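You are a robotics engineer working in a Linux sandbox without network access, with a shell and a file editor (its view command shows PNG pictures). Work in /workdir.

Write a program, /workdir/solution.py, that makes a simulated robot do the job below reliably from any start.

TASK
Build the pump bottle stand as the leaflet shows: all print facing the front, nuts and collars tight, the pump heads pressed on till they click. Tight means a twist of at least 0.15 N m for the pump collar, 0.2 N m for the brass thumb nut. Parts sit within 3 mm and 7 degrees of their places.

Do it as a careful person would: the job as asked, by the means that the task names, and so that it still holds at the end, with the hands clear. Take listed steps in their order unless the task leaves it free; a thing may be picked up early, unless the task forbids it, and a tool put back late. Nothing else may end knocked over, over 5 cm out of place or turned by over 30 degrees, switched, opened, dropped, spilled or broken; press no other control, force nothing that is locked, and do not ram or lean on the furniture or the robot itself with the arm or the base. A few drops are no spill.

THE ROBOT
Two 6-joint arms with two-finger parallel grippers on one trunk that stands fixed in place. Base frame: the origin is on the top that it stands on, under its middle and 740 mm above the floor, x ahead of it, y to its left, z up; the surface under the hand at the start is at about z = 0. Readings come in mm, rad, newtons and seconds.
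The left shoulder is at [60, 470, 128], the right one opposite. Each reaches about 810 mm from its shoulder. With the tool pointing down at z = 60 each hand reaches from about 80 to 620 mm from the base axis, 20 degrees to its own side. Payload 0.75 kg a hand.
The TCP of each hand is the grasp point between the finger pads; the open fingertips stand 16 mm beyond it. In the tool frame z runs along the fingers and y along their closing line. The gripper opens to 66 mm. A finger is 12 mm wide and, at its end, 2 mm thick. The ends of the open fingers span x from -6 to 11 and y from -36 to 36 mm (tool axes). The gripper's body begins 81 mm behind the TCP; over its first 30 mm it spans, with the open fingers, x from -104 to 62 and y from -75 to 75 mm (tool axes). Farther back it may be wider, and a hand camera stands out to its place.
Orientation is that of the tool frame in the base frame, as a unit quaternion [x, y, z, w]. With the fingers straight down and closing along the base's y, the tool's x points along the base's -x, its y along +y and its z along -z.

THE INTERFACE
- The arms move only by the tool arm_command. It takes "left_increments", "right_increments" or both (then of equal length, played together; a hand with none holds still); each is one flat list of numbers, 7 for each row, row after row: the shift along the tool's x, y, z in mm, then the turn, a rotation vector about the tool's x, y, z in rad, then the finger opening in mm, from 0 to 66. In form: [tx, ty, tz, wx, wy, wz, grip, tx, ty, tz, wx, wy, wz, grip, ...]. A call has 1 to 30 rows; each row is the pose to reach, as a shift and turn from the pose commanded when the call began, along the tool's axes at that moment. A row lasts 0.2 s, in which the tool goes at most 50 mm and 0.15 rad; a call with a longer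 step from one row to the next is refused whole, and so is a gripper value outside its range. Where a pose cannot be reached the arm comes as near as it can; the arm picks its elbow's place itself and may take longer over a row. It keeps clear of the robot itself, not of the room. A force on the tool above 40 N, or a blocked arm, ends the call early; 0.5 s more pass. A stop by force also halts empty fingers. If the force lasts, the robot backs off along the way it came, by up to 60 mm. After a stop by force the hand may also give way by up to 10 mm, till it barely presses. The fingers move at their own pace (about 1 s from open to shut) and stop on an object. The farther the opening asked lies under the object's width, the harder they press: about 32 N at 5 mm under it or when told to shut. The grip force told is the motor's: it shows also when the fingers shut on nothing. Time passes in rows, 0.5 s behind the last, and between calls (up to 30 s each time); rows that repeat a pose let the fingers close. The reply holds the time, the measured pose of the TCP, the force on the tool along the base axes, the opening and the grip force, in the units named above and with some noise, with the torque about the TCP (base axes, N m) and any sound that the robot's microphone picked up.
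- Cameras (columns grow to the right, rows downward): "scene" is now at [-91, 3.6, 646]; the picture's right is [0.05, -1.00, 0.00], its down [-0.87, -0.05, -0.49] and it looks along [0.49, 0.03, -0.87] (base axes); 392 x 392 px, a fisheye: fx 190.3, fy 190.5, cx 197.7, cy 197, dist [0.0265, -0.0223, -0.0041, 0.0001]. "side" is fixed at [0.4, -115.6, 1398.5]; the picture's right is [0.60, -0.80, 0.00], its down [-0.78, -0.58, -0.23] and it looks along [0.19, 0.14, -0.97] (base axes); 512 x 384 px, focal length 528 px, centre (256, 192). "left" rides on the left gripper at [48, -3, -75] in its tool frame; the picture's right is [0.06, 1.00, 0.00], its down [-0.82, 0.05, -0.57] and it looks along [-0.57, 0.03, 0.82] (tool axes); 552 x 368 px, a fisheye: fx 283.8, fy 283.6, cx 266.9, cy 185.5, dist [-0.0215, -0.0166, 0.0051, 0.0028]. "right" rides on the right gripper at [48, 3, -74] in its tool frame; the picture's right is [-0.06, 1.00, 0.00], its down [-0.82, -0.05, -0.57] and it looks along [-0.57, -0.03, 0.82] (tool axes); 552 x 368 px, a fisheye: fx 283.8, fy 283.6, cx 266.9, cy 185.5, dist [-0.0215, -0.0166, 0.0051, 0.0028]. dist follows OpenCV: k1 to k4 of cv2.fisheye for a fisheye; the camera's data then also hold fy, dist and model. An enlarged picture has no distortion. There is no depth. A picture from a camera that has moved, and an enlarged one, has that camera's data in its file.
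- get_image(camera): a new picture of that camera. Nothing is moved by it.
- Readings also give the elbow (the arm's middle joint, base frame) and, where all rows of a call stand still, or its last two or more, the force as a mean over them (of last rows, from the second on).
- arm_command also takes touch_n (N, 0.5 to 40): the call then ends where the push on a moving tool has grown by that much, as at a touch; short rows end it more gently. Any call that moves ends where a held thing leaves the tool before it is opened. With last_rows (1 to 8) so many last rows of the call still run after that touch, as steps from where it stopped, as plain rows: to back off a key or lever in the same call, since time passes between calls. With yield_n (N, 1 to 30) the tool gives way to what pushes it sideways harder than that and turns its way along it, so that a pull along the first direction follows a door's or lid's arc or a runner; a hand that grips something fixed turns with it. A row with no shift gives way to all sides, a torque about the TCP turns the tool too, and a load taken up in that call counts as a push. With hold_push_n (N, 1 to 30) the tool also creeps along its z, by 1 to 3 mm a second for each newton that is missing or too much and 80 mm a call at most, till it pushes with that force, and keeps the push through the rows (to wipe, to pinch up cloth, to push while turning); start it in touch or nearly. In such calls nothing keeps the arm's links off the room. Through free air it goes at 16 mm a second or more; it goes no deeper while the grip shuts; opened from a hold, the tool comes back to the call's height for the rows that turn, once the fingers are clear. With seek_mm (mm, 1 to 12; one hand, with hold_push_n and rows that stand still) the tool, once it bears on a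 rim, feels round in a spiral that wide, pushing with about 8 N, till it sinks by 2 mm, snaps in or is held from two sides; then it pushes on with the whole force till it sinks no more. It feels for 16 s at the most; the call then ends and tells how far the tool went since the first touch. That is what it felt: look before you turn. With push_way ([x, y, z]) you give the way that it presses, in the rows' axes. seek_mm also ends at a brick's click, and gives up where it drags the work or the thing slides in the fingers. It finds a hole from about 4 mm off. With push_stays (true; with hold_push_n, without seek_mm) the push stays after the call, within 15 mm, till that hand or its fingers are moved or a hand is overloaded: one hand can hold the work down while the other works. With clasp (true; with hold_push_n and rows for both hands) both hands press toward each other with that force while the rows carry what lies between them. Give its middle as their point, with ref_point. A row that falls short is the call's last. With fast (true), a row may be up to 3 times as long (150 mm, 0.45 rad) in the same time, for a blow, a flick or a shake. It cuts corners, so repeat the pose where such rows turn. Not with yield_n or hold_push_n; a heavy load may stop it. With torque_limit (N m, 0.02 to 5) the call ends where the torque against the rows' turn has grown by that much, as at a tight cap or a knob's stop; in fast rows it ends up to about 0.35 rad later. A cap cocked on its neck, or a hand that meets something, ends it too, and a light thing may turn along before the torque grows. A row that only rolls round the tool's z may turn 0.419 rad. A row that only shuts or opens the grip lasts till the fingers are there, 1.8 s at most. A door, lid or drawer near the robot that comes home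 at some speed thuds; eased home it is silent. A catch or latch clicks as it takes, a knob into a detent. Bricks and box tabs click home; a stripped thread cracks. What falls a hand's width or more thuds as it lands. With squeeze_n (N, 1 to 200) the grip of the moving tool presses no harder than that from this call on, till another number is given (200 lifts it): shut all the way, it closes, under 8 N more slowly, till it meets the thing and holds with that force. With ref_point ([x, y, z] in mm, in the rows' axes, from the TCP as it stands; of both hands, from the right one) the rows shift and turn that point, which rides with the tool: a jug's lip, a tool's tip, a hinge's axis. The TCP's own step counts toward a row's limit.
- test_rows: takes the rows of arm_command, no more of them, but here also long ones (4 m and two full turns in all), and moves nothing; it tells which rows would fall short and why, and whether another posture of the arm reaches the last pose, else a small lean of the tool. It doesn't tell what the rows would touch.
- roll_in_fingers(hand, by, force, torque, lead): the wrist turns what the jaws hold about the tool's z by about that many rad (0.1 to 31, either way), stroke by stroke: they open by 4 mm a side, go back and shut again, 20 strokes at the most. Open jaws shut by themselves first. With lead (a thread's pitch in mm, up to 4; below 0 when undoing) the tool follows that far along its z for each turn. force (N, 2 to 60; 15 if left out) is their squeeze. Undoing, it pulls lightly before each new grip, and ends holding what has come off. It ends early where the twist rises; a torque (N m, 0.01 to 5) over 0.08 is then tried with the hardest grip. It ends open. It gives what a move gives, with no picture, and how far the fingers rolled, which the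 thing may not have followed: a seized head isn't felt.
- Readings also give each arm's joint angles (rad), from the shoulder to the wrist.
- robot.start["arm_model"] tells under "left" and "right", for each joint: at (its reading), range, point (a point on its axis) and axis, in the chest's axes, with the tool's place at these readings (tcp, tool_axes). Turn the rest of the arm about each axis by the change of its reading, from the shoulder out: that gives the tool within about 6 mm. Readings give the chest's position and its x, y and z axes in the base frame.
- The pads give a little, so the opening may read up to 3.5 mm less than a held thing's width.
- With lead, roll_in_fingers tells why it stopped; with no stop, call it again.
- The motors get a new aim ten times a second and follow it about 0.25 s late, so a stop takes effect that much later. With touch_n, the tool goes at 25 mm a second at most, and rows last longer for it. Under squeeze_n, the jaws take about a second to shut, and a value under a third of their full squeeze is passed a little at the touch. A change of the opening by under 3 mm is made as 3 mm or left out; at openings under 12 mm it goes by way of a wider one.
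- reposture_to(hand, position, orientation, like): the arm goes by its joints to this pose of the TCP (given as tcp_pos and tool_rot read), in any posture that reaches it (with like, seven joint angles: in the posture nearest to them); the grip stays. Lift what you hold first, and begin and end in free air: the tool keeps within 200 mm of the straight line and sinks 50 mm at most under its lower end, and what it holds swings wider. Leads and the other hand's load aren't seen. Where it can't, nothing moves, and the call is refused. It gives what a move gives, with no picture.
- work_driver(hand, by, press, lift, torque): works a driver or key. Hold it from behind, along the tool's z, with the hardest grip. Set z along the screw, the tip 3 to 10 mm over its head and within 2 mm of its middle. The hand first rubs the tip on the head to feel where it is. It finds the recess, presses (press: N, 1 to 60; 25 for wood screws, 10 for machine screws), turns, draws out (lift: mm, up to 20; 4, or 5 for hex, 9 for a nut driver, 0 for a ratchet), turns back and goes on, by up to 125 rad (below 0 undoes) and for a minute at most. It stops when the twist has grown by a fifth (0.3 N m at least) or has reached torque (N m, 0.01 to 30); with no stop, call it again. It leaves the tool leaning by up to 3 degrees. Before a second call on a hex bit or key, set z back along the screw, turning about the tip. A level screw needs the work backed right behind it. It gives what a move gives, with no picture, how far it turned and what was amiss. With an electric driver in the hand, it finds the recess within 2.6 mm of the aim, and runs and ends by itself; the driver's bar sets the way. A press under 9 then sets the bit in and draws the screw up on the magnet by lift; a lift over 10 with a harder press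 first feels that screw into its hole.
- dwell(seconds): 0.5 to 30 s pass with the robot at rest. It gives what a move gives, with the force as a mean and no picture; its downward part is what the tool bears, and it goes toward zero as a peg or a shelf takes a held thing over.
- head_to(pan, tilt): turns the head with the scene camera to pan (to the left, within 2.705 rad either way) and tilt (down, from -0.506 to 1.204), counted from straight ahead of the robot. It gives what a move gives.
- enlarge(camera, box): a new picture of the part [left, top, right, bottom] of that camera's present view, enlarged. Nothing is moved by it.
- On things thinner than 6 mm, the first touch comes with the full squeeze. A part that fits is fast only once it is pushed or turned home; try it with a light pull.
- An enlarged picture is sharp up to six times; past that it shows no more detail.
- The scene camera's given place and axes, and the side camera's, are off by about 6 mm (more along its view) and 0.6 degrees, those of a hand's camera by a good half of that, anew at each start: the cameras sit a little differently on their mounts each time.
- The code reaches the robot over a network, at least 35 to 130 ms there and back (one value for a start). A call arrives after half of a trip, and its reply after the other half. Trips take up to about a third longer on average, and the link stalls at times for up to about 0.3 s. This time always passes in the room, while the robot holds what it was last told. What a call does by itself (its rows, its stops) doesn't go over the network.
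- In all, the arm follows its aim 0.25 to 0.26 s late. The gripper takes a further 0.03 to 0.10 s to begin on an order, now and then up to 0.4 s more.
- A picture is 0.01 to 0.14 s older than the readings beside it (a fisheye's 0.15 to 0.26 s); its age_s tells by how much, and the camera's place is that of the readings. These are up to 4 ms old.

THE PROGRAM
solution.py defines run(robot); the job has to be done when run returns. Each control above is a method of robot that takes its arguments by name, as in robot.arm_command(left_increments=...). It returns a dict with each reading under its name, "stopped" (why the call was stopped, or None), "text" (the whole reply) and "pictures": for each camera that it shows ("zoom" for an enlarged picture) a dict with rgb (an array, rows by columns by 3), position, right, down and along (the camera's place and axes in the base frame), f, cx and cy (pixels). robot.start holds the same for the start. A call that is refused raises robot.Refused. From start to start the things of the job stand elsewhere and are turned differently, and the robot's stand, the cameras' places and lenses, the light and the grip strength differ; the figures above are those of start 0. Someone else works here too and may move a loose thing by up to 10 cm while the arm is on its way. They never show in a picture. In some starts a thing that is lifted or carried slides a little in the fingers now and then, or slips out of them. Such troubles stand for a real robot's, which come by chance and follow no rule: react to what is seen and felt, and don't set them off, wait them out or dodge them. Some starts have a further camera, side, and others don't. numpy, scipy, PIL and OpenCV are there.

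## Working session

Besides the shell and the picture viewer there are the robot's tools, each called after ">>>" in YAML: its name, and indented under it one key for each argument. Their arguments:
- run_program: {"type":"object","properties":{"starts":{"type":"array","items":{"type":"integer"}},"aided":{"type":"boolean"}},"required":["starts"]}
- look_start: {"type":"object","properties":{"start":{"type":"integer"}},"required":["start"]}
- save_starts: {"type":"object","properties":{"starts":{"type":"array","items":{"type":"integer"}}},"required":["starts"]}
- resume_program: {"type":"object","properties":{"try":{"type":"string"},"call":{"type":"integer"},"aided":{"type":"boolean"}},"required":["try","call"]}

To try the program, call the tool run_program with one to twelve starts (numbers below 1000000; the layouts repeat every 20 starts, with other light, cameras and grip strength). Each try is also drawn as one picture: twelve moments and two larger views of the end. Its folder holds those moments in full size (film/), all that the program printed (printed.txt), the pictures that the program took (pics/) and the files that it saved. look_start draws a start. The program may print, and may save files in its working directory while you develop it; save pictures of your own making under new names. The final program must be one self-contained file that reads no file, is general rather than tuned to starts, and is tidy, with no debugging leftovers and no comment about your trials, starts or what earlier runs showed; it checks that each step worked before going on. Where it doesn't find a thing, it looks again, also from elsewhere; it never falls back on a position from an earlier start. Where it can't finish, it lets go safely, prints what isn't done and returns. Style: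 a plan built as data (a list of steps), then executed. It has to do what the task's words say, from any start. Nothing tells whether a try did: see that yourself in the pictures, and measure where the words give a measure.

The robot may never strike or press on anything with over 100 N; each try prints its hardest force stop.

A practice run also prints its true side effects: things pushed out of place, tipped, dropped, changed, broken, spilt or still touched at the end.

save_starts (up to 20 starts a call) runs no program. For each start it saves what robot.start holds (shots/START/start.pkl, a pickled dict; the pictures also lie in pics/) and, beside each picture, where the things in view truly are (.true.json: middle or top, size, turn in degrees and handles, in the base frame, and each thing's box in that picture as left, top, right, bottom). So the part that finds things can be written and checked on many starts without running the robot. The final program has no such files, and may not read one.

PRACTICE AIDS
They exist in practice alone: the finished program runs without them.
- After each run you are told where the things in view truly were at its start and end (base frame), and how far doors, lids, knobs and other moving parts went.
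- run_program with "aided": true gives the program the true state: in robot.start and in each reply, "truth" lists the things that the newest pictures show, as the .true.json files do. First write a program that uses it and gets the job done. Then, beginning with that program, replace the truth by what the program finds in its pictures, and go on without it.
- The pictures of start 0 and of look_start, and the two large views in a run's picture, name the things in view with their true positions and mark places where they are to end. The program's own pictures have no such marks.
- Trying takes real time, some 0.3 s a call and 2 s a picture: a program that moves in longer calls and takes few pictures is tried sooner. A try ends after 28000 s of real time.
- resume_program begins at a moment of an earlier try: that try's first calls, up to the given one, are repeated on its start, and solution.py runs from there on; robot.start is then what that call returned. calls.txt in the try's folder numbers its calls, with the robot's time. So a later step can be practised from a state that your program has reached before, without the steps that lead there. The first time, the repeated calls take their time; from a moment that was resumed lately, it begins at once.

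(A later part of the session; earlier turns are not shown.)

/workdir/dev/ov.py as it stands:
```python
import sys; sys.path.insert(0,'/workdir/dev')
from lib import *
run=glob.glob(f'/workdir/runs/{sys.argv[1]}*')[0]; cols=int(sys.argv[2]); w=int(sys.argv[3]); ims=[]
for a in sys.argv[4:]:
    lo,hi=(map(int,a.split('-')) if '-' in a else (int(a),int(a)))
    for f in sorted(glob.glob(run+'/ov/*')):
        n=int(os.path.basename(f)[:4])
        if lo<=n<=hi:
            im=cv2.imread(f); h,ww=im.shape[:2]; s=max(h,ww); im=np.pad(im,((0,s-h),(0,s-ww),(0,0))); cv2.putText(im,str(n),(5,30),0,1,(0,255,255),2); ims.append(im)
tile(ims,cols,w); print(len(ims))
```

>>> run_program:
  starts: [210,211,212,213,214,215,216,217,218,219,224,228]
  aided: true

```text
start 210: the program ran to its end; ended at 1635 s after 837 calls; force stops 0; side effects: none; picture: runs/050_start210/film.png
truly, at the start (base frame, mm): bottle stand middle [267.0, 33.0, 62.0], turned 148.0 degrees; shampoo bottle middle [432.0, 336.0, 65.0], turned -91.0 degrees; shampoo sign middle [256.0, 268.0, 17.0], turned -91.0 degrees; pump body middle [440.0, -200.0, 72.0], turned -90.0 degrees; conditioner bottle middle [431.0, 252.0, 65.0], turned -91.0 degrees; conditioner sign middle [258.0, 408.0, 17.0], turned -91.0 degrees; pump body middle [440.0, -270.0, 72.0], turned -90.0 degrees; body wash bottle middle [434.0, 420.0, 65.0], turned -91.0 degrees; body wash sign middle [257.0, 338.0, 17.0], turned -91.0 degrees; pump body middle [440.0, -340.0, 72.0], turned -90.0 degrees; locking bar middle [332.0, 337.0, 18.0], turned -91.0 degrees; pump collar middle [305.0, -200.0, 13.0], turned -90.0 degrees; pump head middle [364.0, -200.0, 17.0], turned -90.0 degrees; pump collar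 middle [305.0, -270.0, 13.0], turned -90.0 degrees; pump head middle [364.0, -270.0, 17.0], turned -90.0 degrees; pump collar middle [305.0, -340.0, 13.0], turned -90.0 degrees
truly, at the end (base frame, mm): bottle stand middle [243.0, 2.0, 62.0], turned 158.0 degrees; shampoo bottle middle [301.0, -21.0, 69.0], turned 157.0 degrees; shampoo sign middle [315.0, 14.0, 21.0], turned 158.0 degrees; pump body middle [301.0, -22.0, 96.0], turned -57.0 degrees; conditioner bottle middle [243.0, 2.0, 69.0], turned 157.0 degrees; conditioner sign middle [258.0, 37.0, 21.0], turned 158.0 degrees; pump body middle [186.0, 25.0, 96.0], turned -56.0 degrees; body wash bottle middle [186.0, 25.0, 69.0], turned 157.0 degrees; body wash sign middle [200.0, 60.0, 21.0], turned 158.0 degrees; pump body middle [243.0, 2.0, 96.0], turned -37.0 degrees; locking bar middle [242.0, 2.0, 110.0], turned -22.0 degrees; pump collar middle [301.0, -21.0, 128.0], turned -93.0 degrees; pump head middle [248.0, 12.0, 163.0], turned 158.0 degrees; pump collar middle [243.0, 2.0, 128.0], turned -78.0 degrees; pump head middle [305.0, -12.0, 163.0], turned 158.0 degrees; pump collar middle [186.0, 25.0, 128.0], turned -34.0 degrees

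start 211: the program ran to its end; ended at 1777 s after 899 calls; force stops 0; side effects: none; picture: runs/050_start211/film.png
truly, at the start (base frame, mm): bottle stand middle [262.0, -11.0, 62.0], turned 179.0 degrees; shampoo bottle middle [440.0, 342.0, 65.0], turned 147.0 degrees; shampoo sign middle [250.0, 255.0, 17.0], turned -90.0 degrees; pump body middle [440.0, -200.0, 72.0], turned -90.0 degrees; conditioner bottle middle [425.0, 241.0, 65.0], turned -90.0 degrees; conditioner sign middle [250.0, 395.0, 17.0], turned -90.0 degrees; pump body middle [440.0, -270.0, 72.0], turned -90.0 degrees; body wash bottle middle [425.0, 409.0, 65.0], turned -90.0 degrees; body wash sign middle [250.0, 325.0, 17.0], turned -90.0 degrees; pump body middle [440.0, -340.0, 72.0], turned -90.0 degrees; locking bar middle [325.0, 325.0, 18.0], turned -90.0 degrees; pump collar middle [305.0, -200.0, 13.0], turned -90.0 degrees; pump head middle [364.0, -200.0, 17.0], turned -90.0 degrees; pump collar middle [305.0, -270.0, 13.0], turned -90.0 degrees; pump head middle [364.0, -270.0, 17.0], turned -90.0 degrees; pump collar middle [305.0, -340.0, 13.0], turned -90.0 degrees
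truly, at the end (base frame, mm): bottle stand middle [238.0, -4.0, 62.0], turned 160.0 degrees; shampoo bottle middle [297.0, -26.0, 69.0], turned 159.0 degrees; shampoo sign middle [309.0, 10.0, 21.0], turned 160.0 degrees; conditioner bottle middle [238.0, -4.0, 69.0], turned 159.0 degrees; conditioner sign middle [251.0, 32.0, 21.0], turned 159.0 degrees; pump body middle [238.0, -4.0, 96.0], turned -53.0 degrees; body wash bottle middle [180.0, 17.0, 69.0], turned 159.0 degrees; body wash sign middle [193.0, 53.0, 21.0], turned 160.0 degrees; pump body middle [180.0, 17.0, 96.0], turned -36.0 degrees; locking bar middle [238.0, -4.0, 110.0], turned -20.0 degrees; pump collar middle [297.0, -26.0, 128.0], turned -89.0 degrees; pump head middle [300.0, -16.0, 163.0], turned 161.0 degrees; pump collar middle [180.0, 17.0, 128.0], turned -30.0 degrees; pump head middle [242.0, 6.0, 162.0], turned 160.0 degrees; pump collar middle [238.0, -4.0, 128.0], turned -26.0 degrees; pump head middle [183.0, 27.0, 162.0], turned 161.0 degrees

start 212: the program ran to its end; ended at 1714 s after 861 calls; force stops 0; side effects: none; picture: runs/050_start212/film.png
truly, at the start (base frame, mm): bottle stand middle [330.0, 61.0, 62.0], turned -17.0 degrees; shampoo bottle middle [405.0, 322.0, 65.0], turned -90.0 degrees; shampoo sign middle [231.0, 251.0, 17.0], turned -90.0 degrees; pump body middle [441.0, -180.0, 72.0], turned -89.0 degrees; conditioner bottle middle [399.0, 253.0, 65.0], turned -156.0 degrees; conditioner sign middle [230.0, 391.0, 17.0], turned -90.0 degrees; pump body middle [443.0, -250.0, 72.0], turned -89.0 degrees; body wash bottle middle [405.0, 406.0, 65.0], turned -90.0 degrees; body wash sign middle [230.0, 321.0, 17.0],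 turned -90.0 degrees; pump body middle [444.0, -320.0, 72.0], turned -89.0 degrees; locking bar middle [305.0, 321.0, 18.0], turned -90.0 degrees; pump collar middle [306.0, -184.0, 13.0], turned -89.0 degrees; pump head middle [365.0, -182.0, 17.0], turned -89.0 degrees; pump collar middle [308.0, -254.0, 13.0], turned -89.0 degrees; pump head middle [367.0, -252.0, 17.0], turned -89.0 degrees; pump collar middle [310.0, -324.0, 13.0], turned -89.0 degrees
truly, at the end (base frame, mm): bottle stand middle [240.0, 1.0, 62.0], turned 160.0 degrees; shampoo bottle middle [298.0, -21.0, 69.0], turned 159.0 degrees; shampoo sign middle [311.0, 15.0, 21.0], turned 160.0 degrees; pump body middle [181.0, 23.0, 96.0], turned -51.0 degrees; conditioner bottle middle [239.0, 1.0, 69.0], turned 159.0 degrees; conditioner sign middle [253.0, 37.0, 21.0], turned 160.0 degrees; pump body middle [298.0, -20.0, 96.0], turned -50.0 degrees; body wash bottle middle [182.0, 23.0, 69.0], turned 158.0 degrees; body wash sign middle [195.0, 58.0, 21.0], turned 160.0 degrees; pump body middle [240.0, 1.0, 96.0], turned -36.0 degrees; locking bar middle [240.0, 2.0, 110.0], turned -21.0 degrees; pump collar middle [298.0, -21.0, 128.0], turned -85.0 degrees; pump head middle [302.0, -10.0, 162.0], turned 160.0 degrees; pump collar middle [239.0, 1.0, 128.0], turned -28.0 degrees; pump head middle [243.0, 12.0, 163.0], turned 160.0 degrees; pump collar middle [182.0, 23.0, 128.0], turned -29.0 degrees

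start 213: the program ran to its end; ended at 1768 s after 936 calls; force stops 0; side effects: none; picture: runs/050_start213/film.png
truly, at the start (base frame, mm): bottle stand middle [333.0, 86.0, 62.0], turned 14.0 degrees; shampoo bottle middle [415.0, 358.0, 65.0], turned -83.0 degrees; shampoo sign middle [251.0, 266.0, 17.0], turned -83.0 degrees; pump body middle [440.0, -200.0, 72.0], turned -90.0 degrees; conditioner bottle middle [426.0, 275.0, 65.0], turned -83.0 degrees; conditioner sign middle [233.0, 405.0, 17.0], turned -83.0 degrees; pump body middle [440.0, -270.0, 72.0], turned -90.0 degrees; body wash bottle middle [405.0, 442.0, 65.0], turned -83.0 degrees; body wash sign middle [242.0, 336.0, 17.0], turned -83.0 degrees; pump body middle [440.0, -340.0, 72.0], turned -90.0 degrees; locking bar middle [316.0, 346.0, 18.0], turned -83.0 degrees; pump collar middle [305.0, -200.0, 13.0], turned -90.0 degrees; pump head middle [364.0, -200.0, 17.0], turned -90.0 degrees; pump collar middle [305.0, -270.0, 13.0], turned -90.0 degrees; pump head middle [364.0, -270.0, 17.0], turned -90.0 degrees; pump collar middle [305.0, -340.0, 13.0], turned -90.0 degrees
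truly, at the end (base frame, mm): bottle stand middle [234.0, -7.0, 62.0], turned 160.0 degrees; shampoo bottle middle [293.0, -28.0, 69.0], turned 159.0 degrees; shampoo sign middle [306.0, 8.0, 21.0], turned 160.0 degrees; pump body middle [292.0, -28.0, 96.0], turned -53.0 degrees; conditioner bottle middle [234.0, -7.0, 69.0], turned 159.0 degrees; conditioner sign middle [247.0, 30.0, 21.0], turned 160.0 degrees; pump body middle [234.0, -7.0, 96.0], turned -50.0 degrees; body wash bottle middle [176.0, 15.0, 69.0], turned 159.0 degrees; body wash sign middle [189.0, 51.0, 21.0], turned 160.0 degrees; pump body middle [176.0, 15.0, 96.0], turned -37.0 degrees; locking bar middle [235.0, -7.0, 110.0], turned -20.0 degrees; pump collar middle [293.0, -28.0, 128.0], turned -92.0 degrees; pump head middle [296.0, -18.0, 163.0], turned 159.0 degrees; pump collar middle [176.0, 15.0, 128.0], turned -27.0 degrees; pump head middle [238.0, 3.0, 163.0], turned 159.0 degrees; pump collar middle [234.0, -7.0, 128.0], turned -28.0 degrees

start 214: the program ran to its end; ended at 1600 s after 818 calls; force stops 0; side effects: none; picture: runs/050_start214/film.png
truly, at the start (base frame, mm): bottle stand middle [342.0, 13.0, 62.0], turned -99.0 degrees; shampoo bottle middle [425.0, 325.0, 65.0], turned -90.0 degrees; shampoo sign middle [250.0, 255.0, 17.0], turned -90.0 degrees; pump body middle [440.0, -200.0, 72.0], turned -90.0 degrees; conditioner bottle middle [425.0, 241.0, 65.0], turned -90.0 degrees; conditioner sign middle [250.0, 395.0, 17.0], turned -90.0 degrees; pump body middle [440.0, -270.0, 72.0], turned -90.0 degrees; body wash bottle middle [425.0, 409.0, 65.0], turned -90.0 degrees; body wash sign middle [250.0, 325.0, 17.0], turned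 -90.0 degrees; pump body middle [440.0, -340.0, 72.0], turned -90.0 degrees; locking bar middle [325.0, 325.0, 18.0], turned -90.0 degrees; pump collar middle [309.0, -214.0, 13.0], turned -104.0 degrees; pump head middle [364.0, -200.0, 17.0], turned -90.0 degrees; pump collar middle [305.0, -270.0, 13.0], turned -90.0 degrees; pump head middle [364.0, -270.0, 17.0], turned -90.0 degrees; pump collar middle [305.0, -340.0, 13.0], turned -90.0 degrees
truly, at the end (base frame, mm): bottle stand middle [242.0, 3.0, 62.0], turned 159.0 degrees; shampoo bottle middle [300.0, -20.0, 69.0], turned 158.0 degrees; shampoo sign middle [314.0, 16.0, 21.0], turned 159.0 degrees; pump body middle [300.0, -19.0, 96.0], turned -53.0 degrees; conditioner bottle middle [242.0, 3.0, 69.0], turned 158.0 degrees; conditioner sign middle [256.0, 39.0, 21.0], turned 159.0 degrees; pump body middle [242.0, 3.0, 96.0], turned -53.0 degrees; body wash bottle middle [184.0, 26.0, 69.0], turned 157.0 degrees; body wash sign middle [198.0, 62.0, 21.0], turned 159.0 degrees; pump body middle [184.0, 26.0, 96.0], turned -36.0 degrees; locking bar middle [242.0, 4.0, 110.0], turned -21.0 degrees; pump collar middle [242.0, 3.0, 128.0], turned -118.0 degrees; pump head middle [304.0, -9.0, 163.0], turned 159.0 degrees; pump collar middle [300.0, -20.0, 128.0], turned -29.0 degrees; pump head middle [246.0, 13.0, 162.0], turned 158.0 degrees; pump collar middle [184.0, 26.0, 128.0], turned -29.0 degrees

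start 215: the program ran to its end; ended at 1663 s after 886 calls; force stops 0; side effects: none; picture: runs/050_start215/film.png
truly, at the start (base frame, mm): bottle stand middle [310.0, 62.0, 62.0], turned -99.0 degrees; shampoo bottle middle [430.0, 381.0, 65.0], turned -87.0 degrees; shampoo sign middle [259.0, 301.0, 17.0], turned -87.0 degrees; pump body middle [440.0, -150.0, 72.0], turned -90.0 degrees; conditioner bottle middle [434.0, 297.0, 65.0], turned -87.0 degrees; conditioner sign middle [251.0, 441.0, 17.0], turned -87.0 degrees; pump body middle [440.0, -220.0, 72.0], turned -90.0 degrees; body wash bottle middle [425.0, 465.0, 65.0], turned -87.0 degrees; body wash sign middle [255.0, 371.0, 17.0], turned -87.0 degrees; pump body middle [440.0, -290.0, 72.0], turned -90.0 degrees; locking bar middle [330.0, 375.0, 18.0], turned -87.0 degrees; pump collar middle [305.0, -150.0, 13.0], turned -90.0 degrees; pump head middle [364.0, -150.0, 17.0], turned -90.0 degrees; pump collar middle [305.0, -220.0, 13.0], turned -90.0 degrees; pump head middle [364.0, -220.0, 17.0], turned -90.0 degrees; pump collar middle [305.0, -290.0, 13.0], turned -90.0 degrees
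truly, at the end (base frame, mm): bottle stand middle [228.0, -2.0, 62.0], turned 161.0 degrees; shampoo bottle middle [286.0, -23.0, 69.0], turned 160.0 degrees; shampoo sign middle [300.0, 13.0, 21.0], turned 161.0 degrees; pump body middle [228.0, -3.0, 96.0], turned -65.0 degrees; conditioner bottle middle [228.0, -2.0, 69.0], turned 159.0 degrees; conditioner sign middle [241.0, 34.0, 21.0], turned 160.0 degrees; body wash bottle middle [169.0, 18.0, 69.0], turned 160.0 degrees; body wash sign middle [182.0, 55.0, 21.0], turned 161.0 degrees; pump body middle [169.0, 18.0, 96.0], turned -49.0 degrees; locking bar middle [228.0, -2.0, 110.0], turned -20.0 degrees; pump collar middle [286.0, -23.0, 128.0], turned -28.0 degrees; pump head middle [290.0, -13.0, 163.0], turned 160.0 degrees; pump collar middle [228.0, -2.0, 128.0], turned -76.0 degrees; pump head middle [232.0, 8.0, 163.0], turned 160.0 degrees; pump collar middle [169.0, 18.0, 128.0], turned -28.0 degrees; pump head middle [172.0, 29.0, 162.0], turned 161.0 degrees

start 216: the program ran to its end; ended at 1036 s after 489 calls; force stops 0; side effects: none; picture: runs/050_start216/film.png
truly, at the start (base frame, mm): bottle stand middle [291.0, 16.0, 62.0], turned -39.0 degrees; shampoo bottle middle [408.0, 347.0, 65.0], turned -152.0 degrees; shampoo sign middle [244.0, 246.0, 17.0], turned -87.0 degrees; pump body middle [440.0, -200.0, 72.0], turned -90.0 degrees; conditioner bottle middle [420.0, 242.0, 65.0], turned -87.0 degrees; conditioner sign middle [236.0, 386.0, 17.0], turned -87.0 degrees; pump body middle [440.0, -270.0, 72.0], turned -90.0 degrees; body wash bottle middle [410.0, 410.0, 65.0], turned -87.0 degrees; body wash sign middle [240.0, 316.0, 17.0],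 turned -87.0 degrees; pump body middle [440.0, -340.0, 72.0], turned -90.0 degrees; locking bar middle [315.0, 320.0, 18.0], turned -87.0 degrees; pump collar middle [307.0, -184.0, 13.0], turned -154.0 degrees; pump head middle [364.0, -200.0, 17.0], turned -90.0 degrees; pump collar middle [305.0, -270.0, 13.0], turned -90.0 degrees; pump head middle [364.0, -270.0, 17.0], turned -90.0 degrees; pump collar middle [305.0, -340.0, 13.0], turned -90.0 degrees
truly, at the end (base frame, mm): bottle stand middle [242.0, 0.0, 62.0], turned 157.0 degrees; shampoo bottle middle [298.0, -24.0, 69.0], turned 157.0 degrees; shampoo sign middle [314.0, 11.0, 21.0], turned 157.0 degrees; pump body middle [440.0, -200.0, 72.0], turned -90.0 degrees; conditioner bottle middle [242.0, 1.0, 69.0], turned 156.0 degrees; conditioner sign middle [257.0, 35.0, 21.0], turned 157.0 degrees; pump body middle [440.0, -270.0, 72.0], turned -90.0 degrees; body wash bottle middle [185.0, 26.0, 69.0], turned 157.0 degrees; body wash sign middle [200.0, 60.0, 21.0], turned 157.0 degrees; pump body middle [440.0, -340.0, 72.0], turned -90.0 degrees; locking bar middle [242.0, 1.0, 111.0], turned -23.0 degrees; pump collar middle [307.0, -184.0, 13.0], turned -154.0 degrees; pump head middle [364.0, -200.0, 17.0], turned -90.0 degrees; pump collar middle [305.0, -270.0, 13.0], turned -90.0 degrees; pump head middle [364.0, -270.0, 17.0], turned -90.0 degrees; pump collar middle [305.0, -340.0, 13.0], turned -90.0 degrees

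start 217: the program ran to its end; ended at 812 s after 400 calls; force stops 0; side effects: none; picture: runs/050_start217/film.png
truly, at the start (base frame, mm): bottle stand middle [304.0, 18.0, 62.0], turned 69.0 degrees; shampoo bottle middle [419.0, 328.0, 65.0], turned 5.0 degrees; shampoo sign middle [253.0, 261.0, 17.0], turned -84.0 degrees; pump body middle [440.0, -200.0, 72.0], turned -90.0 degrees; conditioner bottle middle [428.0, 266.0, 65.0], turned -84.0 degrees; conditioner sign middle [237.0, 400.0, 17.0], turned -84.0 degrees; pump body middle [440.0, -270.0, 72.0], turned -90.0 degrees; body wash bottle middle [410.0, 433.0, 65.0], turned -84.0 degrees; body wash sign middle [245.0, 330.0, 17.0], turned -84.0 degrees; pump body middle [440.0, -340.0, 72.0], turned -90.0 degrees; locking bar middle [320.0, 339.0, 18.0], turned -84.0 degrees; pump collar middle [305.0, -200.0, 13.0], turned -90.0 degrees; pump head middle [364.0, -200.0, 17.0], turned -90.0 degrees; pump collar middle [305.0, -270.0, 13.0], turned -90.0 degrees; pump head middle [364.0, -270.0, 17.0], turned -90.0 degrees; pump collar middle [305.0, -340.0, 13.0], turned -90.0 degrees
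truly, at the end (base frame, mm): bottle stand middle [242.0, 8.0, 62.0], turned 159.0 degrees; shampoo bottle middle [301.0, -15.0, 69.0], turned 159.0 degrees; shampoo sign middle [314.0, 22.0, 21.0], turned 159.0 degrees; pump body middle [440.0, -200.0, 72.0], turned -90.0 degrees; conditioner bottle middle [243.0, 7.0, 69.0], turned 159.0 degrees; conditioner sign middle [256.0, 43.0, 21.0], turned 159.0 degrees; pump body middle [440.0, -270.0, 72.0], turned -90.0 degrees; body wash bottle middle [184.0, 29.0, 69.0], turned 159.0 degrees; body wash sign middle [198.0, 66.0, 21.0], turned 160.0 degrees; pump body middle [440.0, -340.0, 72.0], turned -90.0 degrees; locking bar middle [243.0, 7.0, 111.0], turned -21.0 degrees; pump collar middle [305.0, -200.0, 13.0], turned -90.0 degrees; pump head middle [364.0, -200.0, 17.0], turned -90.0 degrees; pump collar middle [305.0, -270.0, 13.0], turned -90.0 degrees; pump head middle [364.0, -270.0, 17.0], turned -90.0 degrees; pump collar middle [305.0, -340.0, 13.0], turned -90.0 degrees

start 218: the program ran to its end; ended at 1234 s after 606 calls; force stops 0; side effects: none; picture: runs/050_start218/film.png
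truly, at the start (base frame, mm): bottle stand middle [261.0, -18.0, 62.0], turned 177.0 degrees; shampoo bottle middle [425.0, 275.0, 65.0], turned -90.0 degrees; shampoo sign middle [250.0, 205.0, 17.0], turned -90.0 degrees; pump body middle [440.0, -250.0, 72.0], turned -90.0 degrees; conditioner bottle middle [425.0, 191.0, 65.0], turned -90.0 degrees; conditioner sign middle [250.0, 345.0, 17.0], turned -90.0 degrees; pump body middle [440.0, -320.0, 72.0], turned -90.0 degrees; body wash bottle middle [425.0, 359.0, 65.0], turned -90.0 degrees; body wash sign middle [250.0, 275.0, 17.0], turned -90.0 degrees; pump body middle [440.0, -390.0, 72.0], turned -90.0 degrees; locking bar middle [325.0, 275.0, 18.0], turned -90.0 degrees; pump collar middle [305.0, -250.0, 13.0], turned -90.0 degrees; pump head middle [364.0, -250.0, 17.0], turned -90.0 degrees; pump collar middle [305.0, -320.0, 13.0], turned -90.0 degrees; pump head middle [364.0, -320.0, 17.0], turned -90.0 degrees; pump collar middle [305.0, -390.0, 13.0], turned -90.0 degrees
truly, at the end (base frame, mm): bottle stand middle [249.0, 7.0, 62.0], turned 159.0 degrees; shampoo bottle middle [307.0, -15.0, 69.0], turned 160.0 degrees; shampoo sign middle [320.0, 21.0, 21.0], turned 159.0 degrees; pump body middle [440.0, -250.0, 72.0], turned -90.0 degrees; conditioner bottle middle [249.0, 7.0, 69.0], turned 159.0 degrees; conditioner sign middle [262.0, 43.0, 21.0], turned 159.0 degrees; pump body middle [440.0, -320.0, 72.0], turned -90.0 degrees; body wash bottle middle [191.0, 29.0, 69.0], turned 160.0 degrees; pump body middle [440.0, -390.0, 72.0], turned -90.0 degrees; locking bar middle [331.0, 274.0, 18.0], turned -90.0 degrees; pump collar middle [305.0, -250.0, 13.0], turned -90.0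 degrees; pump head middle [364.0, -250.0, 17.0], turned -90.0 degrees; pump collar middle [305.0, -320.0, 13.0], turned -90.0 degrees; pump head middle [364.0, -320.0, 17.0], turned -90.0 degrees; pump collar middle [305.0, -390.0, 13.0], turned -90.0 degrees; pump head middle [364.0, -390.0, 17.0], turned -90.0 degrees

start 219: the program ran to its end; ended at 1738 s after 844 calls; force stops 0; side effects: none; picture: runs/050_start219/film.png
truly, at the start (base frame, mm): bottle stand middle [292.0, 9.0, 62.0], turned 35.0 degrees; shampoo bottle middle [413.0, 336.0, 65.0], turned -84.0 degrees; shampoo sign middle [247.0, 247.0, 17.0], turned -84.0 degrees; pump body middle [440.0, -200.0, 72.0], turned -90.0 degrees; conditioner bottle middle [422.0, 253.0, 65.0], turned -84.0 degrees; conditioner sign middle [231.0, 386.0, 17.0], turned -84.0 degrees; pump body middle [440.0, -270.0, 72.0], turned -90.0 degrees; body wash bottle middle [403.0, 419.0, 65.0], turned -84.0 degrees; body wash sign middle [239.0, 316.0, 17.0], turned -84.0 degrees; pump body middle [440.0, -340.0, 72.0], turned -90.0 degrees; locking bar middle [313.0, 325.0, 18.0], turned -84.0 degrees; pump collar middle [305.0, -200.0, 13.0], turned -90.0 degrees; pump head middle [364.0, -200.0, 17.0], turned -90.0 degrees; pump collar middle [305.0, -270.0, 13.0], turned -90.0 degrees; pump head middle [364.0, -270.0, 17.0], turned -90.0 degrees; pump collar middle [305.0, -340.0, 13.0], turned -90.0 degrees
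truly, at the end (base frame, mm): bottle stand middle [243.0, 5.0, 62.0], turned 162.0 degrees; shampoo bottle middle [302.0, -14.0, 69.0], turned 161.0 degrees; shampoo sign middle [314.0, 23.0, 21.0], turned 162.0 degrees; conditioner bottle middle [243.0, 5.0, 69.0], turned 162.0 degrees; conditioner sign middle [255.0, 42.0, 21.0], turned 162.0 degrees; pump body middle [243.0, 5.0, 96.0], turned -49.0 degrees; body wash bottle middle [184.0, 24.0, 69.0], turned 161.0 degrees; body wash sign middle [196.0, 60.0, 21.0], turned 162.0 degrees; pump body middle [185.0, 24.0, 96.0], turned -35.0 degrees; locking bar middle [243.0, 5.0, 110.0], turned -18.0 degrees; pump collar middle [302.0, -14.0, 128.0], turned -86.0 degrees; pump head middle [306.0, -4.0, 163.0], turned 162.0 degrees; pump collar middle [243.0, 5.0, 128.0], turned -25.0 degrees; pump head middle [188.0, 35.0, 162.0], turned 162.0 degrees; pump collar middle [184.0, 24.0, 128.0], turned -26.0 degrees; pump head middle [246.0, 16.0, 163.0], turned 162.0 degrees

start 224: the program ran to its end; ended at 1205 s after 588 calls; force stops 0; side effects: none; picture: runs/050_start224/film.png
truly, at the start (base frame, mm): bottle stand middle [288.0, 33.0, 62.0], turned -91.0 degrees; shampoo bottle middle [425.0, 325.0, 65.0], turned -90.0 degrees; shampoo sign middle [250.0, 255.0, 17.0], turned -90.0 degrees; pump body middle [440.0, -200.0, 72.0], turned -90.0 degrees; conditioner bottle middle [426.0, 261.0, 65.0], turned 22.0 degrees; conditioner sign middle [250.0, 395.0, 17.0], turned -90.0 degrees; pump body middle [440.0, -270.0, 72.0], turned -90.0 degrees; body wash bottle middle [425.0, 409.0, 65.0], turned -90.0 degrees; body wash sign middle [250.0, 325.0, 17.0], turned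 -90.0 degrees; pump body middle [440.0, -340.0, 72.0], turned -90.0 degrees; locking bar middle [325.0, 325.0, 18.0], turned -90.0 degrees; pump collar middle [305.0, -200.0, 13.0], turned -90.0 degrees; pump head middle [364.0, -200.0, 17.0], turned -90.0 degrees; pump collar middle [305.0, -270.0, 13.0], turned -90.0 degrees; pump head middle [364.0, -270.0, 17.0], turned -90.0 degrees; pump collar middle [305.0, -340.0, 13.0], turned -90.0 degrees
truly, at the end (base frame, mm): bottle stand middle [241.0, 3.0, 62.0], turned 156.0 degrees; shampoo bottle middle [298.0, -22.0, 69.0], turned 156.0 degrees; shampoo sign middle [313.0, 13.0, 21.0], turned 156.0 degrees; pump body middle [440.0, -200.0, 72.0], turned -90.0 degrees; conditioner bottle middle [242.0, 2.0, 69.0], turned 156.0 degrees; conditioner sign middle [257.0, 37.0, 21.0], turned 156.0 degrees; pump body middle [440.0, -270.0, 72.0], turned -90.0 degrees; body wash bottle middle [185.0, 27.0, 69.0], turned 156.0 degrees; body wash sign middle [200.0, 62.0, 21.0], turned 156.0 degrees; pump body middle [440.0, -340.0, 72.0], turned -90.0 degrees; locking bar middle [242.0, 3.0, 111.0], turned -24.0 degrees; pump collar middle [305.0, -200.0, 13.0], turned -90.0 degrees; pump head middle [364.0, -200.0, 17.0], turned -90.0 degrees; pump collar middle [305.0, -270.0, 13.0], turned -90.0 degrees; pump head middle [364.0, -270.0, 17.0], turned -90.0 degrees; pump collar middle [305.0, -340.0, 13.0], turned -90.0 degrees

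start 228: the program ran to its end; ended at 1709 s after 840 calls; force stops 0; side effects: none; picture: runs/050_start228/film.png
truly, at the start (base frame, mm): bottle stand middle [331.0, 15.0, 62.0], turned -143.0 degrees; shampoo bottle middle [388.0, 331.0, 65.0], turned 111.0 degrees; shampoo sign middle [231.0, 257.0, 17.0], turned -89.0 degrees; pump body middle [440.0, -200.0, 72.0], turned -90.0 degrees; conditioner bottle middle [417.0, 225.0, 65.0], turned -33.0 degrees; conditioner sign middle [230.0, 397.0, 17.0], turned -89.0 degrees; pump body middle [440.0, -270.0, 72.0], turned -90.0 degrees; body wash bottle middle [405.0, 413.0, 65.0], turned -89.0 degrees; body wash sign middle [231.0, 327.0, 17.0], turned -89.0 degrees; pump body middle [440.0, -340.0, 72.0], turned -90.0 degrees; locking bar middle [306.0, 328.0, 18.0], turned -89.0 degrees; pump collar middle [305.0, -200.0, 13.0], turned -90.0 degrees; pump head middle [364.0, -200.0, 17.0], turned -90.0 degrees; pump collar middle [305.0, -270.0, 13.0], turned -90.0 degrees; pump head middle [364.0, -270.0, 17.0], turned -90.0 degrees; pump collar middle [305.0, -340.0, 13.0], turned -90.0 degrees
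truly, at the end (base frame, mm): bottle stand middle [236.0, -2.0, 62.0], turned 161.0 degrees; shampoo bottle middle [294.0, -23.0, 69.0], turned 160.0 degrees; shampoo sign middle [306.0, 14.0, 21.0], turned 161.0 degrees; pump body middle [295.0, -23.0, 96.0], turned -50.0 degrees; conditioner bottle middle [236.0, -2.0, 69.0], turned 160.0 degrees; conditioner sign middle [248.0, 34.0, 21.0], turned 161.0 degrees; pump body middle [177.0, 18.0, 96.0], turned -61.0 degrees; body wash bottle middle [177.0, 18.0, 69.0], turned 160.0 degrees; body wash sign middle [190.0, 54.0, 21.0], turned 161.0 degrees; pump body middle [236.0, -2.0, 96.0], turned -28.0 degrees; locking bar middle [235.0, -2.0, 110.0], turned -19.0 degrees; pump collar middle [294.0, -23.0, 128.0], turned -29.0 degrees; pump head middle [298.0, -13.0, 163.0], turned 161.0 degrees; pump collar middle [177.0, 18.0, 128.0], turned -34.0 degrees; pump head middle [239.0, 8.0, 162.0], turned 161.0 degrees; pump collar middle [236.0, -2.0, 128.0], turned -24.0 degrees
```

```bash
cd /workdir; for r in runs/050*; do echo "--- $r"; grep -v '^   ' $r/log.txt | grep -v '^==' | cut -c1-150; tail -1 $r/log.txt; done
```

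```text
--- runs/050_start210
conditioner pump collar: the conditioner pump collar is not where it was seen
!! recover [615] [('left', 48.9, None), ('right', 51.9, None)] pump collar [301.0, -21.0, 128.0] y-93.0 t0; pump collar [295.0, -218.0, 13.0] y-91.0 t
Done.
== end call 837 t=1634 real 3444 cpu 318
--- runs/050_start211
conditioner pump collar: the conditioner pump collar does not go in
!! recover [679] [('left', 49.0, None), ('right', 31.0, 'conditioner pump collar')] pump collar [297.0, -26.0, 128.0] y-90.0 t0; pump collar [305.0, -
shampoo pump head: the shampoo pump head does not sit right
!! recover [830] [('left', 49.0, None), ('right', 35.5, None)] pump head [300.0, -15.0, 162.0] y161.0 t3; pump head [364.0, -270.0, 17.0] y-90.0 t0
Done.
== end call 899 t=1777 real 3752 cpu 348
--- runs/050_start212
Done.
== end call 861 t=1714 real 3527 cpu 313
--- runs/050_start213
Done.
== end call 936 t=1768 real 3637 cpu 325
--- runs/050_start214
Done.
== end call 818 t=1600 real 3467 cpu 288
--- runs/050_start215
conditioner pump collar: the conditioner pump collar is not where it was seen
!! recover [654] [('left', 49.0, None), ('right', 51.7, None)] pump collar [288.0, -22.0, 128.0] y-29.0 t0; pump collar [252.0, -227.0, 13.0] y-90.0 t
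Done.
== end call 886 t=1662 real 3445 cpu 324
--- runs/050_start216
right thumb nut: the right thumb nut is not where it was seen
!! recover [396] [('left', 49.0, None), ('right', 44.5, None)] 
right thumb nut: the right thumb nut is not where it was seen
!! recover [407] [('left', 49.0, None), ('right', 44.5, None)] 
right thumb nut: the grip on the right thumb nut failed
!! recover [425] [('left', 49.0, None), ('right', 27.2, None)] 
right thumb nut: the grip on the right thumb nut failed
!! recover [441] [('left', 49.0, None), ('right', 27.4, None)] 
right thumb nut: the grip on the right thumb nut failed
!! recover [457] [('left', 49.0, None), ('right', 27.2, None)] 
right thumb nut: the right thumb nut is not seen in the fingers
Not done: right thumb nut, shampoo pump body, conditioner pump body, body wash pump body, shampoo pump collar, conditioner pump collar, body wash pump
== end call 489 t=1036 real 1801 cpu 225
--- runs/050_start217
locking bar: the locking bar does not sit right
!! recover [301] [('left', 48.8, None), ('right', 43.6, None)] locking bar [242.0, 7.0, 111.0] y-21.0 t0
locking bar: the grip on the locking bar failed
!! recover [323] [('left', 21.8, None), ('right', 43.6, None)] locking bar [242.0, 7.0, 111.0] y-21.0 t0
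locking bar: the grip on the locking bar failed
!! recover [338] [('left', 22.1, None), ('right', 43.6, None)] locking bar [242.0, 7.0, 111.0] y-21.0 t0
locking bar: the grip on the locking bar failed
!! recover [359] [('left', 22.1, None), ('right', 43.6, None)] locking bar [242.0, 7.0, 111.0] y-21.0 t0
locking bar: the grip on the locking bar failed
!! recover [376] [('left', 21.8, None), ('right', 43.6, None)] locking bar [243.0, 6.0, 111.0] y-21.0 t0
locking bar: the grip on the locking bar failed
Not done: locking bar, left thumb nut, right thumb nut, shampoo pump body, conditioner pump body, body wash pump body, shampoo pump collar, conditione
== end call 400 t=812 real 1438 cpu 186
--- runs/050_start218
stand: the stand is not found
!! recover [24] [('left', 66.0, None), ('right', 66.0, None)] bottle stand [261.0, -18.0, 62.0] y177.0 t0
locking bar: the locking bar does not go in
!! recover [330] [('left', 36.9, 'locking bar'), ('right', 43.7, None)] locking bar [249.0, 10.0, 132.0] y-20.0 t2
locking bar: the locking bar does not go in
!! recover [375] [('left', 36.9, 'locking bar'), ('right', 43.7, None)] locking bar [250.0, 7.0, 132.0] y-21.0 t2
locking bar: the locking bar does not go in
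!! recover [421] [('left', 37.1, 'locking bar'), ('right', 43.7, None)] locking bar [248.0, 5.0, 132.0] y-21.0 t2
locking bar: the locking bar does not go in
!! recover [474] [('left', 36.9, 'locking bar'), ('right', 43.7, None)] locking bar [248.0, 6.0, 117.0] y-21.0 t1
locking bar: the locking bar does not go in
!! recover [542] [('left', 36.9, 'locking bar'), ('right', 43.7, None)] locking bar [248.0, 7.0, 118.0] y-21.0 t0
locking bar: the locking bar does not go in
Not done: locking bar, left thumb nut, right thumb nut, shampoo pump body, conditioner pump body, body wash pump body, shampoo pump collar, conditione
== end call 606 t=1234 real 2356 cpu 269
--- runs/050_start219
conditioner sign: the conditioner sign is not where it was seen
!! recover [115] [('left', 65.8, None), ('right', 43.7, None)] conditioner sign [231.0, 386.0, 17.0] y-84.0 t0
Done.
== end call 844 t=1738 real 3595 cpu 360
--- runs/050_start224
locking bar: the locking bar does not go in
!! recover [340] [('left', 37.0, 'locking bar'), ('right', 43.8, None)] locking bar [242.0, 10.0, 132.0] y-20.0 t2
left thumb nut: the left thumb nut is not where it was seen
!! recover [403] [('left', 49.0, None), ('right', 43.8, None)] 
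right thumb nut: the right thumb nut is not where it was seen
!! recover [529] [('left', 49.0, None), ('right', 44.6, None)] 
right thumb nut: the right thumb nut is not where it was seen
!! recover [540] [('left', 49.0, None), ('right', 44.6, None)] 
right thumb nut: the right thumb nut is not where it was seen
!! recover [551] [('left', 49.0, None), ('right', 44.6, None)] 
right thumb nut: the right thumb nut is not where it was seen
!! recover [562] [('left', 49.0, None), ('right', 44.6, None)] 
right thumb nut: the right thumb nut is not where it was seen
!! recover [573] [('left', 49.0, None), ('right', 44.6, None)] 
right thumb nut: the right thumb nut is not where it was seen
Not done: right thumb nut, shampoo pump body, conditioner pump body, body wash pump body, shampoo pump collar, conditioner pump collar, body wash pump
== end call 588 t=1205 real 2193 cpu 269
--- runs/050_start228
Done.
== end call 840 t=1709 real 3603 cpu 317
```

```bash
cd /workdir; sed -n '/== 9 right/,$p' runs/050_start216/log.txt | grep -v 'spot.*\(pump\|rack\)' | cut -c1-150 | head -50; echo; sed -n '/== 9 right/,$p' runs/050_start224/log.txt | grep -v 'spot.*\(pump\|rack\)' | cut -c1-150 | head -20; python3 dev/ov.py 050_start216 5 360 393-440
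```

```text
== 9 right thumb nut call 392 t=817 real 1475 cpu 132
   [396] see right thumb nut: FAIL 0.09/0.42 s3.4 d=[ -6.3 -27.1  -0.3] [-0.  0.  0.]
right thumb nut: the right thumb nut is not where it was seen
!! recover [396] [('left', 49.0, None), ('right', 44.5, None)] 
   [401] recovered False None |  | bottle stand [242.0, 0.0, 62.0] y157.0 t0
   [404] spot right thumb nut (array([ 242.85, -335.33,    4.05]), 0, 1)
   [407] see right thumb nut: FAIL 0.55/0.55 s1.0 d=[-0.3 -2.7 -2.4] [ 0.1 -0.1 -0. ]
right thumb nut: the right thumb nut is not where it was seen
!! recover [407] [('left', 49.0, None), ('right', 44.5, None)] 
   [412] recovered False None |  | bottle stand [242.0, 0.0, 62.0] y157.0 t0
   [415] spot right thumb nut (array([ 242.22, -335.1 ,    4.53]), 0, 1)
   [418] see right thumb nut: ok 0.55/0.55 s1.7 d=[-0.2 -2.9 -2.6] [-0.7  0.3  0. ]
   [420] see right thumb nut: ok 0.60/0.64 s1.8 d=[ 0.8 -0.7  0.2] [-0.2 -0.2  0. ]
   [420] settle True 3 calls miss [ 1.9 -0.3  0.1] -> [-0.5  1.   2. ] 0.3deg strain 4.4
   [424] settle True 0 calls miss [-0.7  0.  -0.5] -> [-0.7  0.  -0.5] 0.3deg strain 0.8
   [425] grip 0 -> 27.2 force 27.7
right thumb nut: the grip on the right thumb nut failed
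!! recover [425] [('left', 49.0, None), ('right', 27.2, None)] 
   [428] grip 39 -> 39.2 force 0.1
   [431] recovered False None |  | bottle stand [242.0, 0.0, 62.0] y157.0 t0
   [434] spot right thumb nut (array([ 243.15, -337.23,    2.63]), 0, 0)
   [437] see right thumb nut: ok 0.56/0.55 s1.1 d=[-1.  -1.   0.1] [-0.6 -0.2  0. ]
   [439] see right thumb nut: ok 0.63/0.63 s1.4 d=[ 0.2 -0.8  0.1] [ 0.1 -0.1  0. ]
   [439] settle True 0 calls miss [-1.  -0.4 -0.7] -> [-1.  -0.4 -0.7] 0.4deg strain 1.4
   [440] settle True 0 calls miss [-1.3  0.5 -1.2] -> [-1.3  0.5 -1.2] 0.5deg strain 1.8
   [441] grip 0 -> 27.4 force 27.8
right thumb nut: the grip on the right thumb nut failed
!! recover [441] [('left', 49.0, None), ('right', 27.4, None)] 
   [444] grip 39 -> 39.5 force 0.0
   [447] recovered False None |  | bottle stand [242.0, 0.0, 62.0] y157.0 t0
   [450] spot right thumb nut (array([ 241.41, -335.66,    4.87]), 0, 1)
   [453] see right thumb nut: ok 0.57/0.62 s2.0 d=[ 2.7 -1.7 -4.2] [ 0.2  0.4 -0. ]
   [455] see right thumb nut: ok 0.58/0.61 s1.5 d=[ 0.1 -0.7  0.4] [-0.  0.  0.]
   [455] settle True 0 calls miss [ 0.6 -1.  -0. ] -> [ 0.6 -1.  -0. ] 0.2deg strain 0.7
   [456] settle True 0 calls miss [ 0.5 -0.7 -1. ] -> [ 0.5 -0.7 -1. ] 0.2deg strain 1.3
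   [457] grip 0 -> 27.2 force 27.7
right thumb nut: the grip on the right thumb nut failed
!! recover [457] [('left', 49.0, None), ('right', 27.2, None)] 
   [460] grip 39 -> 39.2 force 0.1
   [463] recovered False None |  | bottle stand [242.0, 0.0, 62.0] y157.0 t0
   [466] spot right thumb nut (array([ 247.2 , -337.11,    4.48]), 0, 1)
   [469] see right thumb nut: ok 0.56/0.52 s1.5 d=[ 1.7 -1.7 -3.6] [ 0.2 -0.1 -0. ]
   [471] see right thumb nut: ok 0.57/0.64 s1.1 d=[ 0.9 -1.1  0.5] [ 0.1 -0.2 -0. ]
   [471] settle True 2 calls miss [ 1.8 -2.5  2.1] -> [-0.1 -0.1  2.5] 0.3deg strain 2.6
   [474] settle True 0 calls miss [-0.8 -0.8 -0. ] -> [-0.8 -0.8 -0. ] 0.3deg strain 1.0
   [475] grip 0 -> 26.6 force 28.1
   [477] see right thumb nut (held): ok 0.58/0.55/0.67/0.64 s2.7 d=[ 0.2 -8.3 -1.2] [-19.   -0.9  -0.1]
   [480] see right thumb nut (held): FAIL 0.52/0.50/0.51/0.50 s1.3 d=[0.1 0.2 0.3] [-0.   0.3  0. ]
right thumb nut: the right thumb nut is not seen in the fingers
   [487] grip 39 -> 38.6 force 0.1

== 9 right thumb nut call 525 t=1039 real 1927 cpu 178
   [529] see right thumb nut: FAIL 0.52/0.49 s3.8 d=[ 3.8 -3.5 -8.2] [ 0.8  1.1 -0.1]
right thumb nut: the right thumb nut is not where it was seen
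!! recover [529] [('left', 49.0, None), ('right', 44.6, None)] 
   [534] recovered False None |  | bottle stand [241.0, 3.0, 62.0] y156.0 t0
   [537] spot right thumb nut (array([ 234.81, -343.25,    5.54]), 0, 1)
   [540] see right thumb nut: FAIL 0.36/0.40 s3.0 d=[  7.4 -10.4  -6.4] [ 0.8 -0.1 -0. ]
right thumb nut: the right thumb nut is not where it was seen
!! recover [540] [('left', 49.0, None), ('right', 44.6, None)] 
   [545] recovered False None |  | bottle stand [241.0, 3.0, 62.0] y156.0 t0
   [548] spot right thumb nut (array([ 234.39, -342.76,    6.  ]), 0, 1)
   [551] see right thumb nut: FAIL 0.32/0.47 s4.0 d=[ 9.3 -9.9 -9.3] [ 0.4 -0.6 -0. ]
right thumb nut: the right thumb nut is not where it was seen
!! recover [551] [('left', 49.0, None), ('right', 44.6, None)] 
   [556] recovered False None |  | bottle stand [241.0, 3.0, 62.0] y156.0 t0
   [559] spot right thumb nut (array([ 236.  , -343.87,    4.79]), 0, 0)
   [562] see right thumb nut: FAIL 0.34/0.51 s3.7 d=[ 7.1 -8.7 -8.5] [ 0.6  0.6 -0. ]
right thumb nut: the right thumb nut is not where it was seen
!! recover [562] [('left', 49.0, None), ('right', 44.6, None)] 
   [567] recovered False None |  | bottle stand [241.0, 3.0, 62.0] y156.0 t0
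6
```

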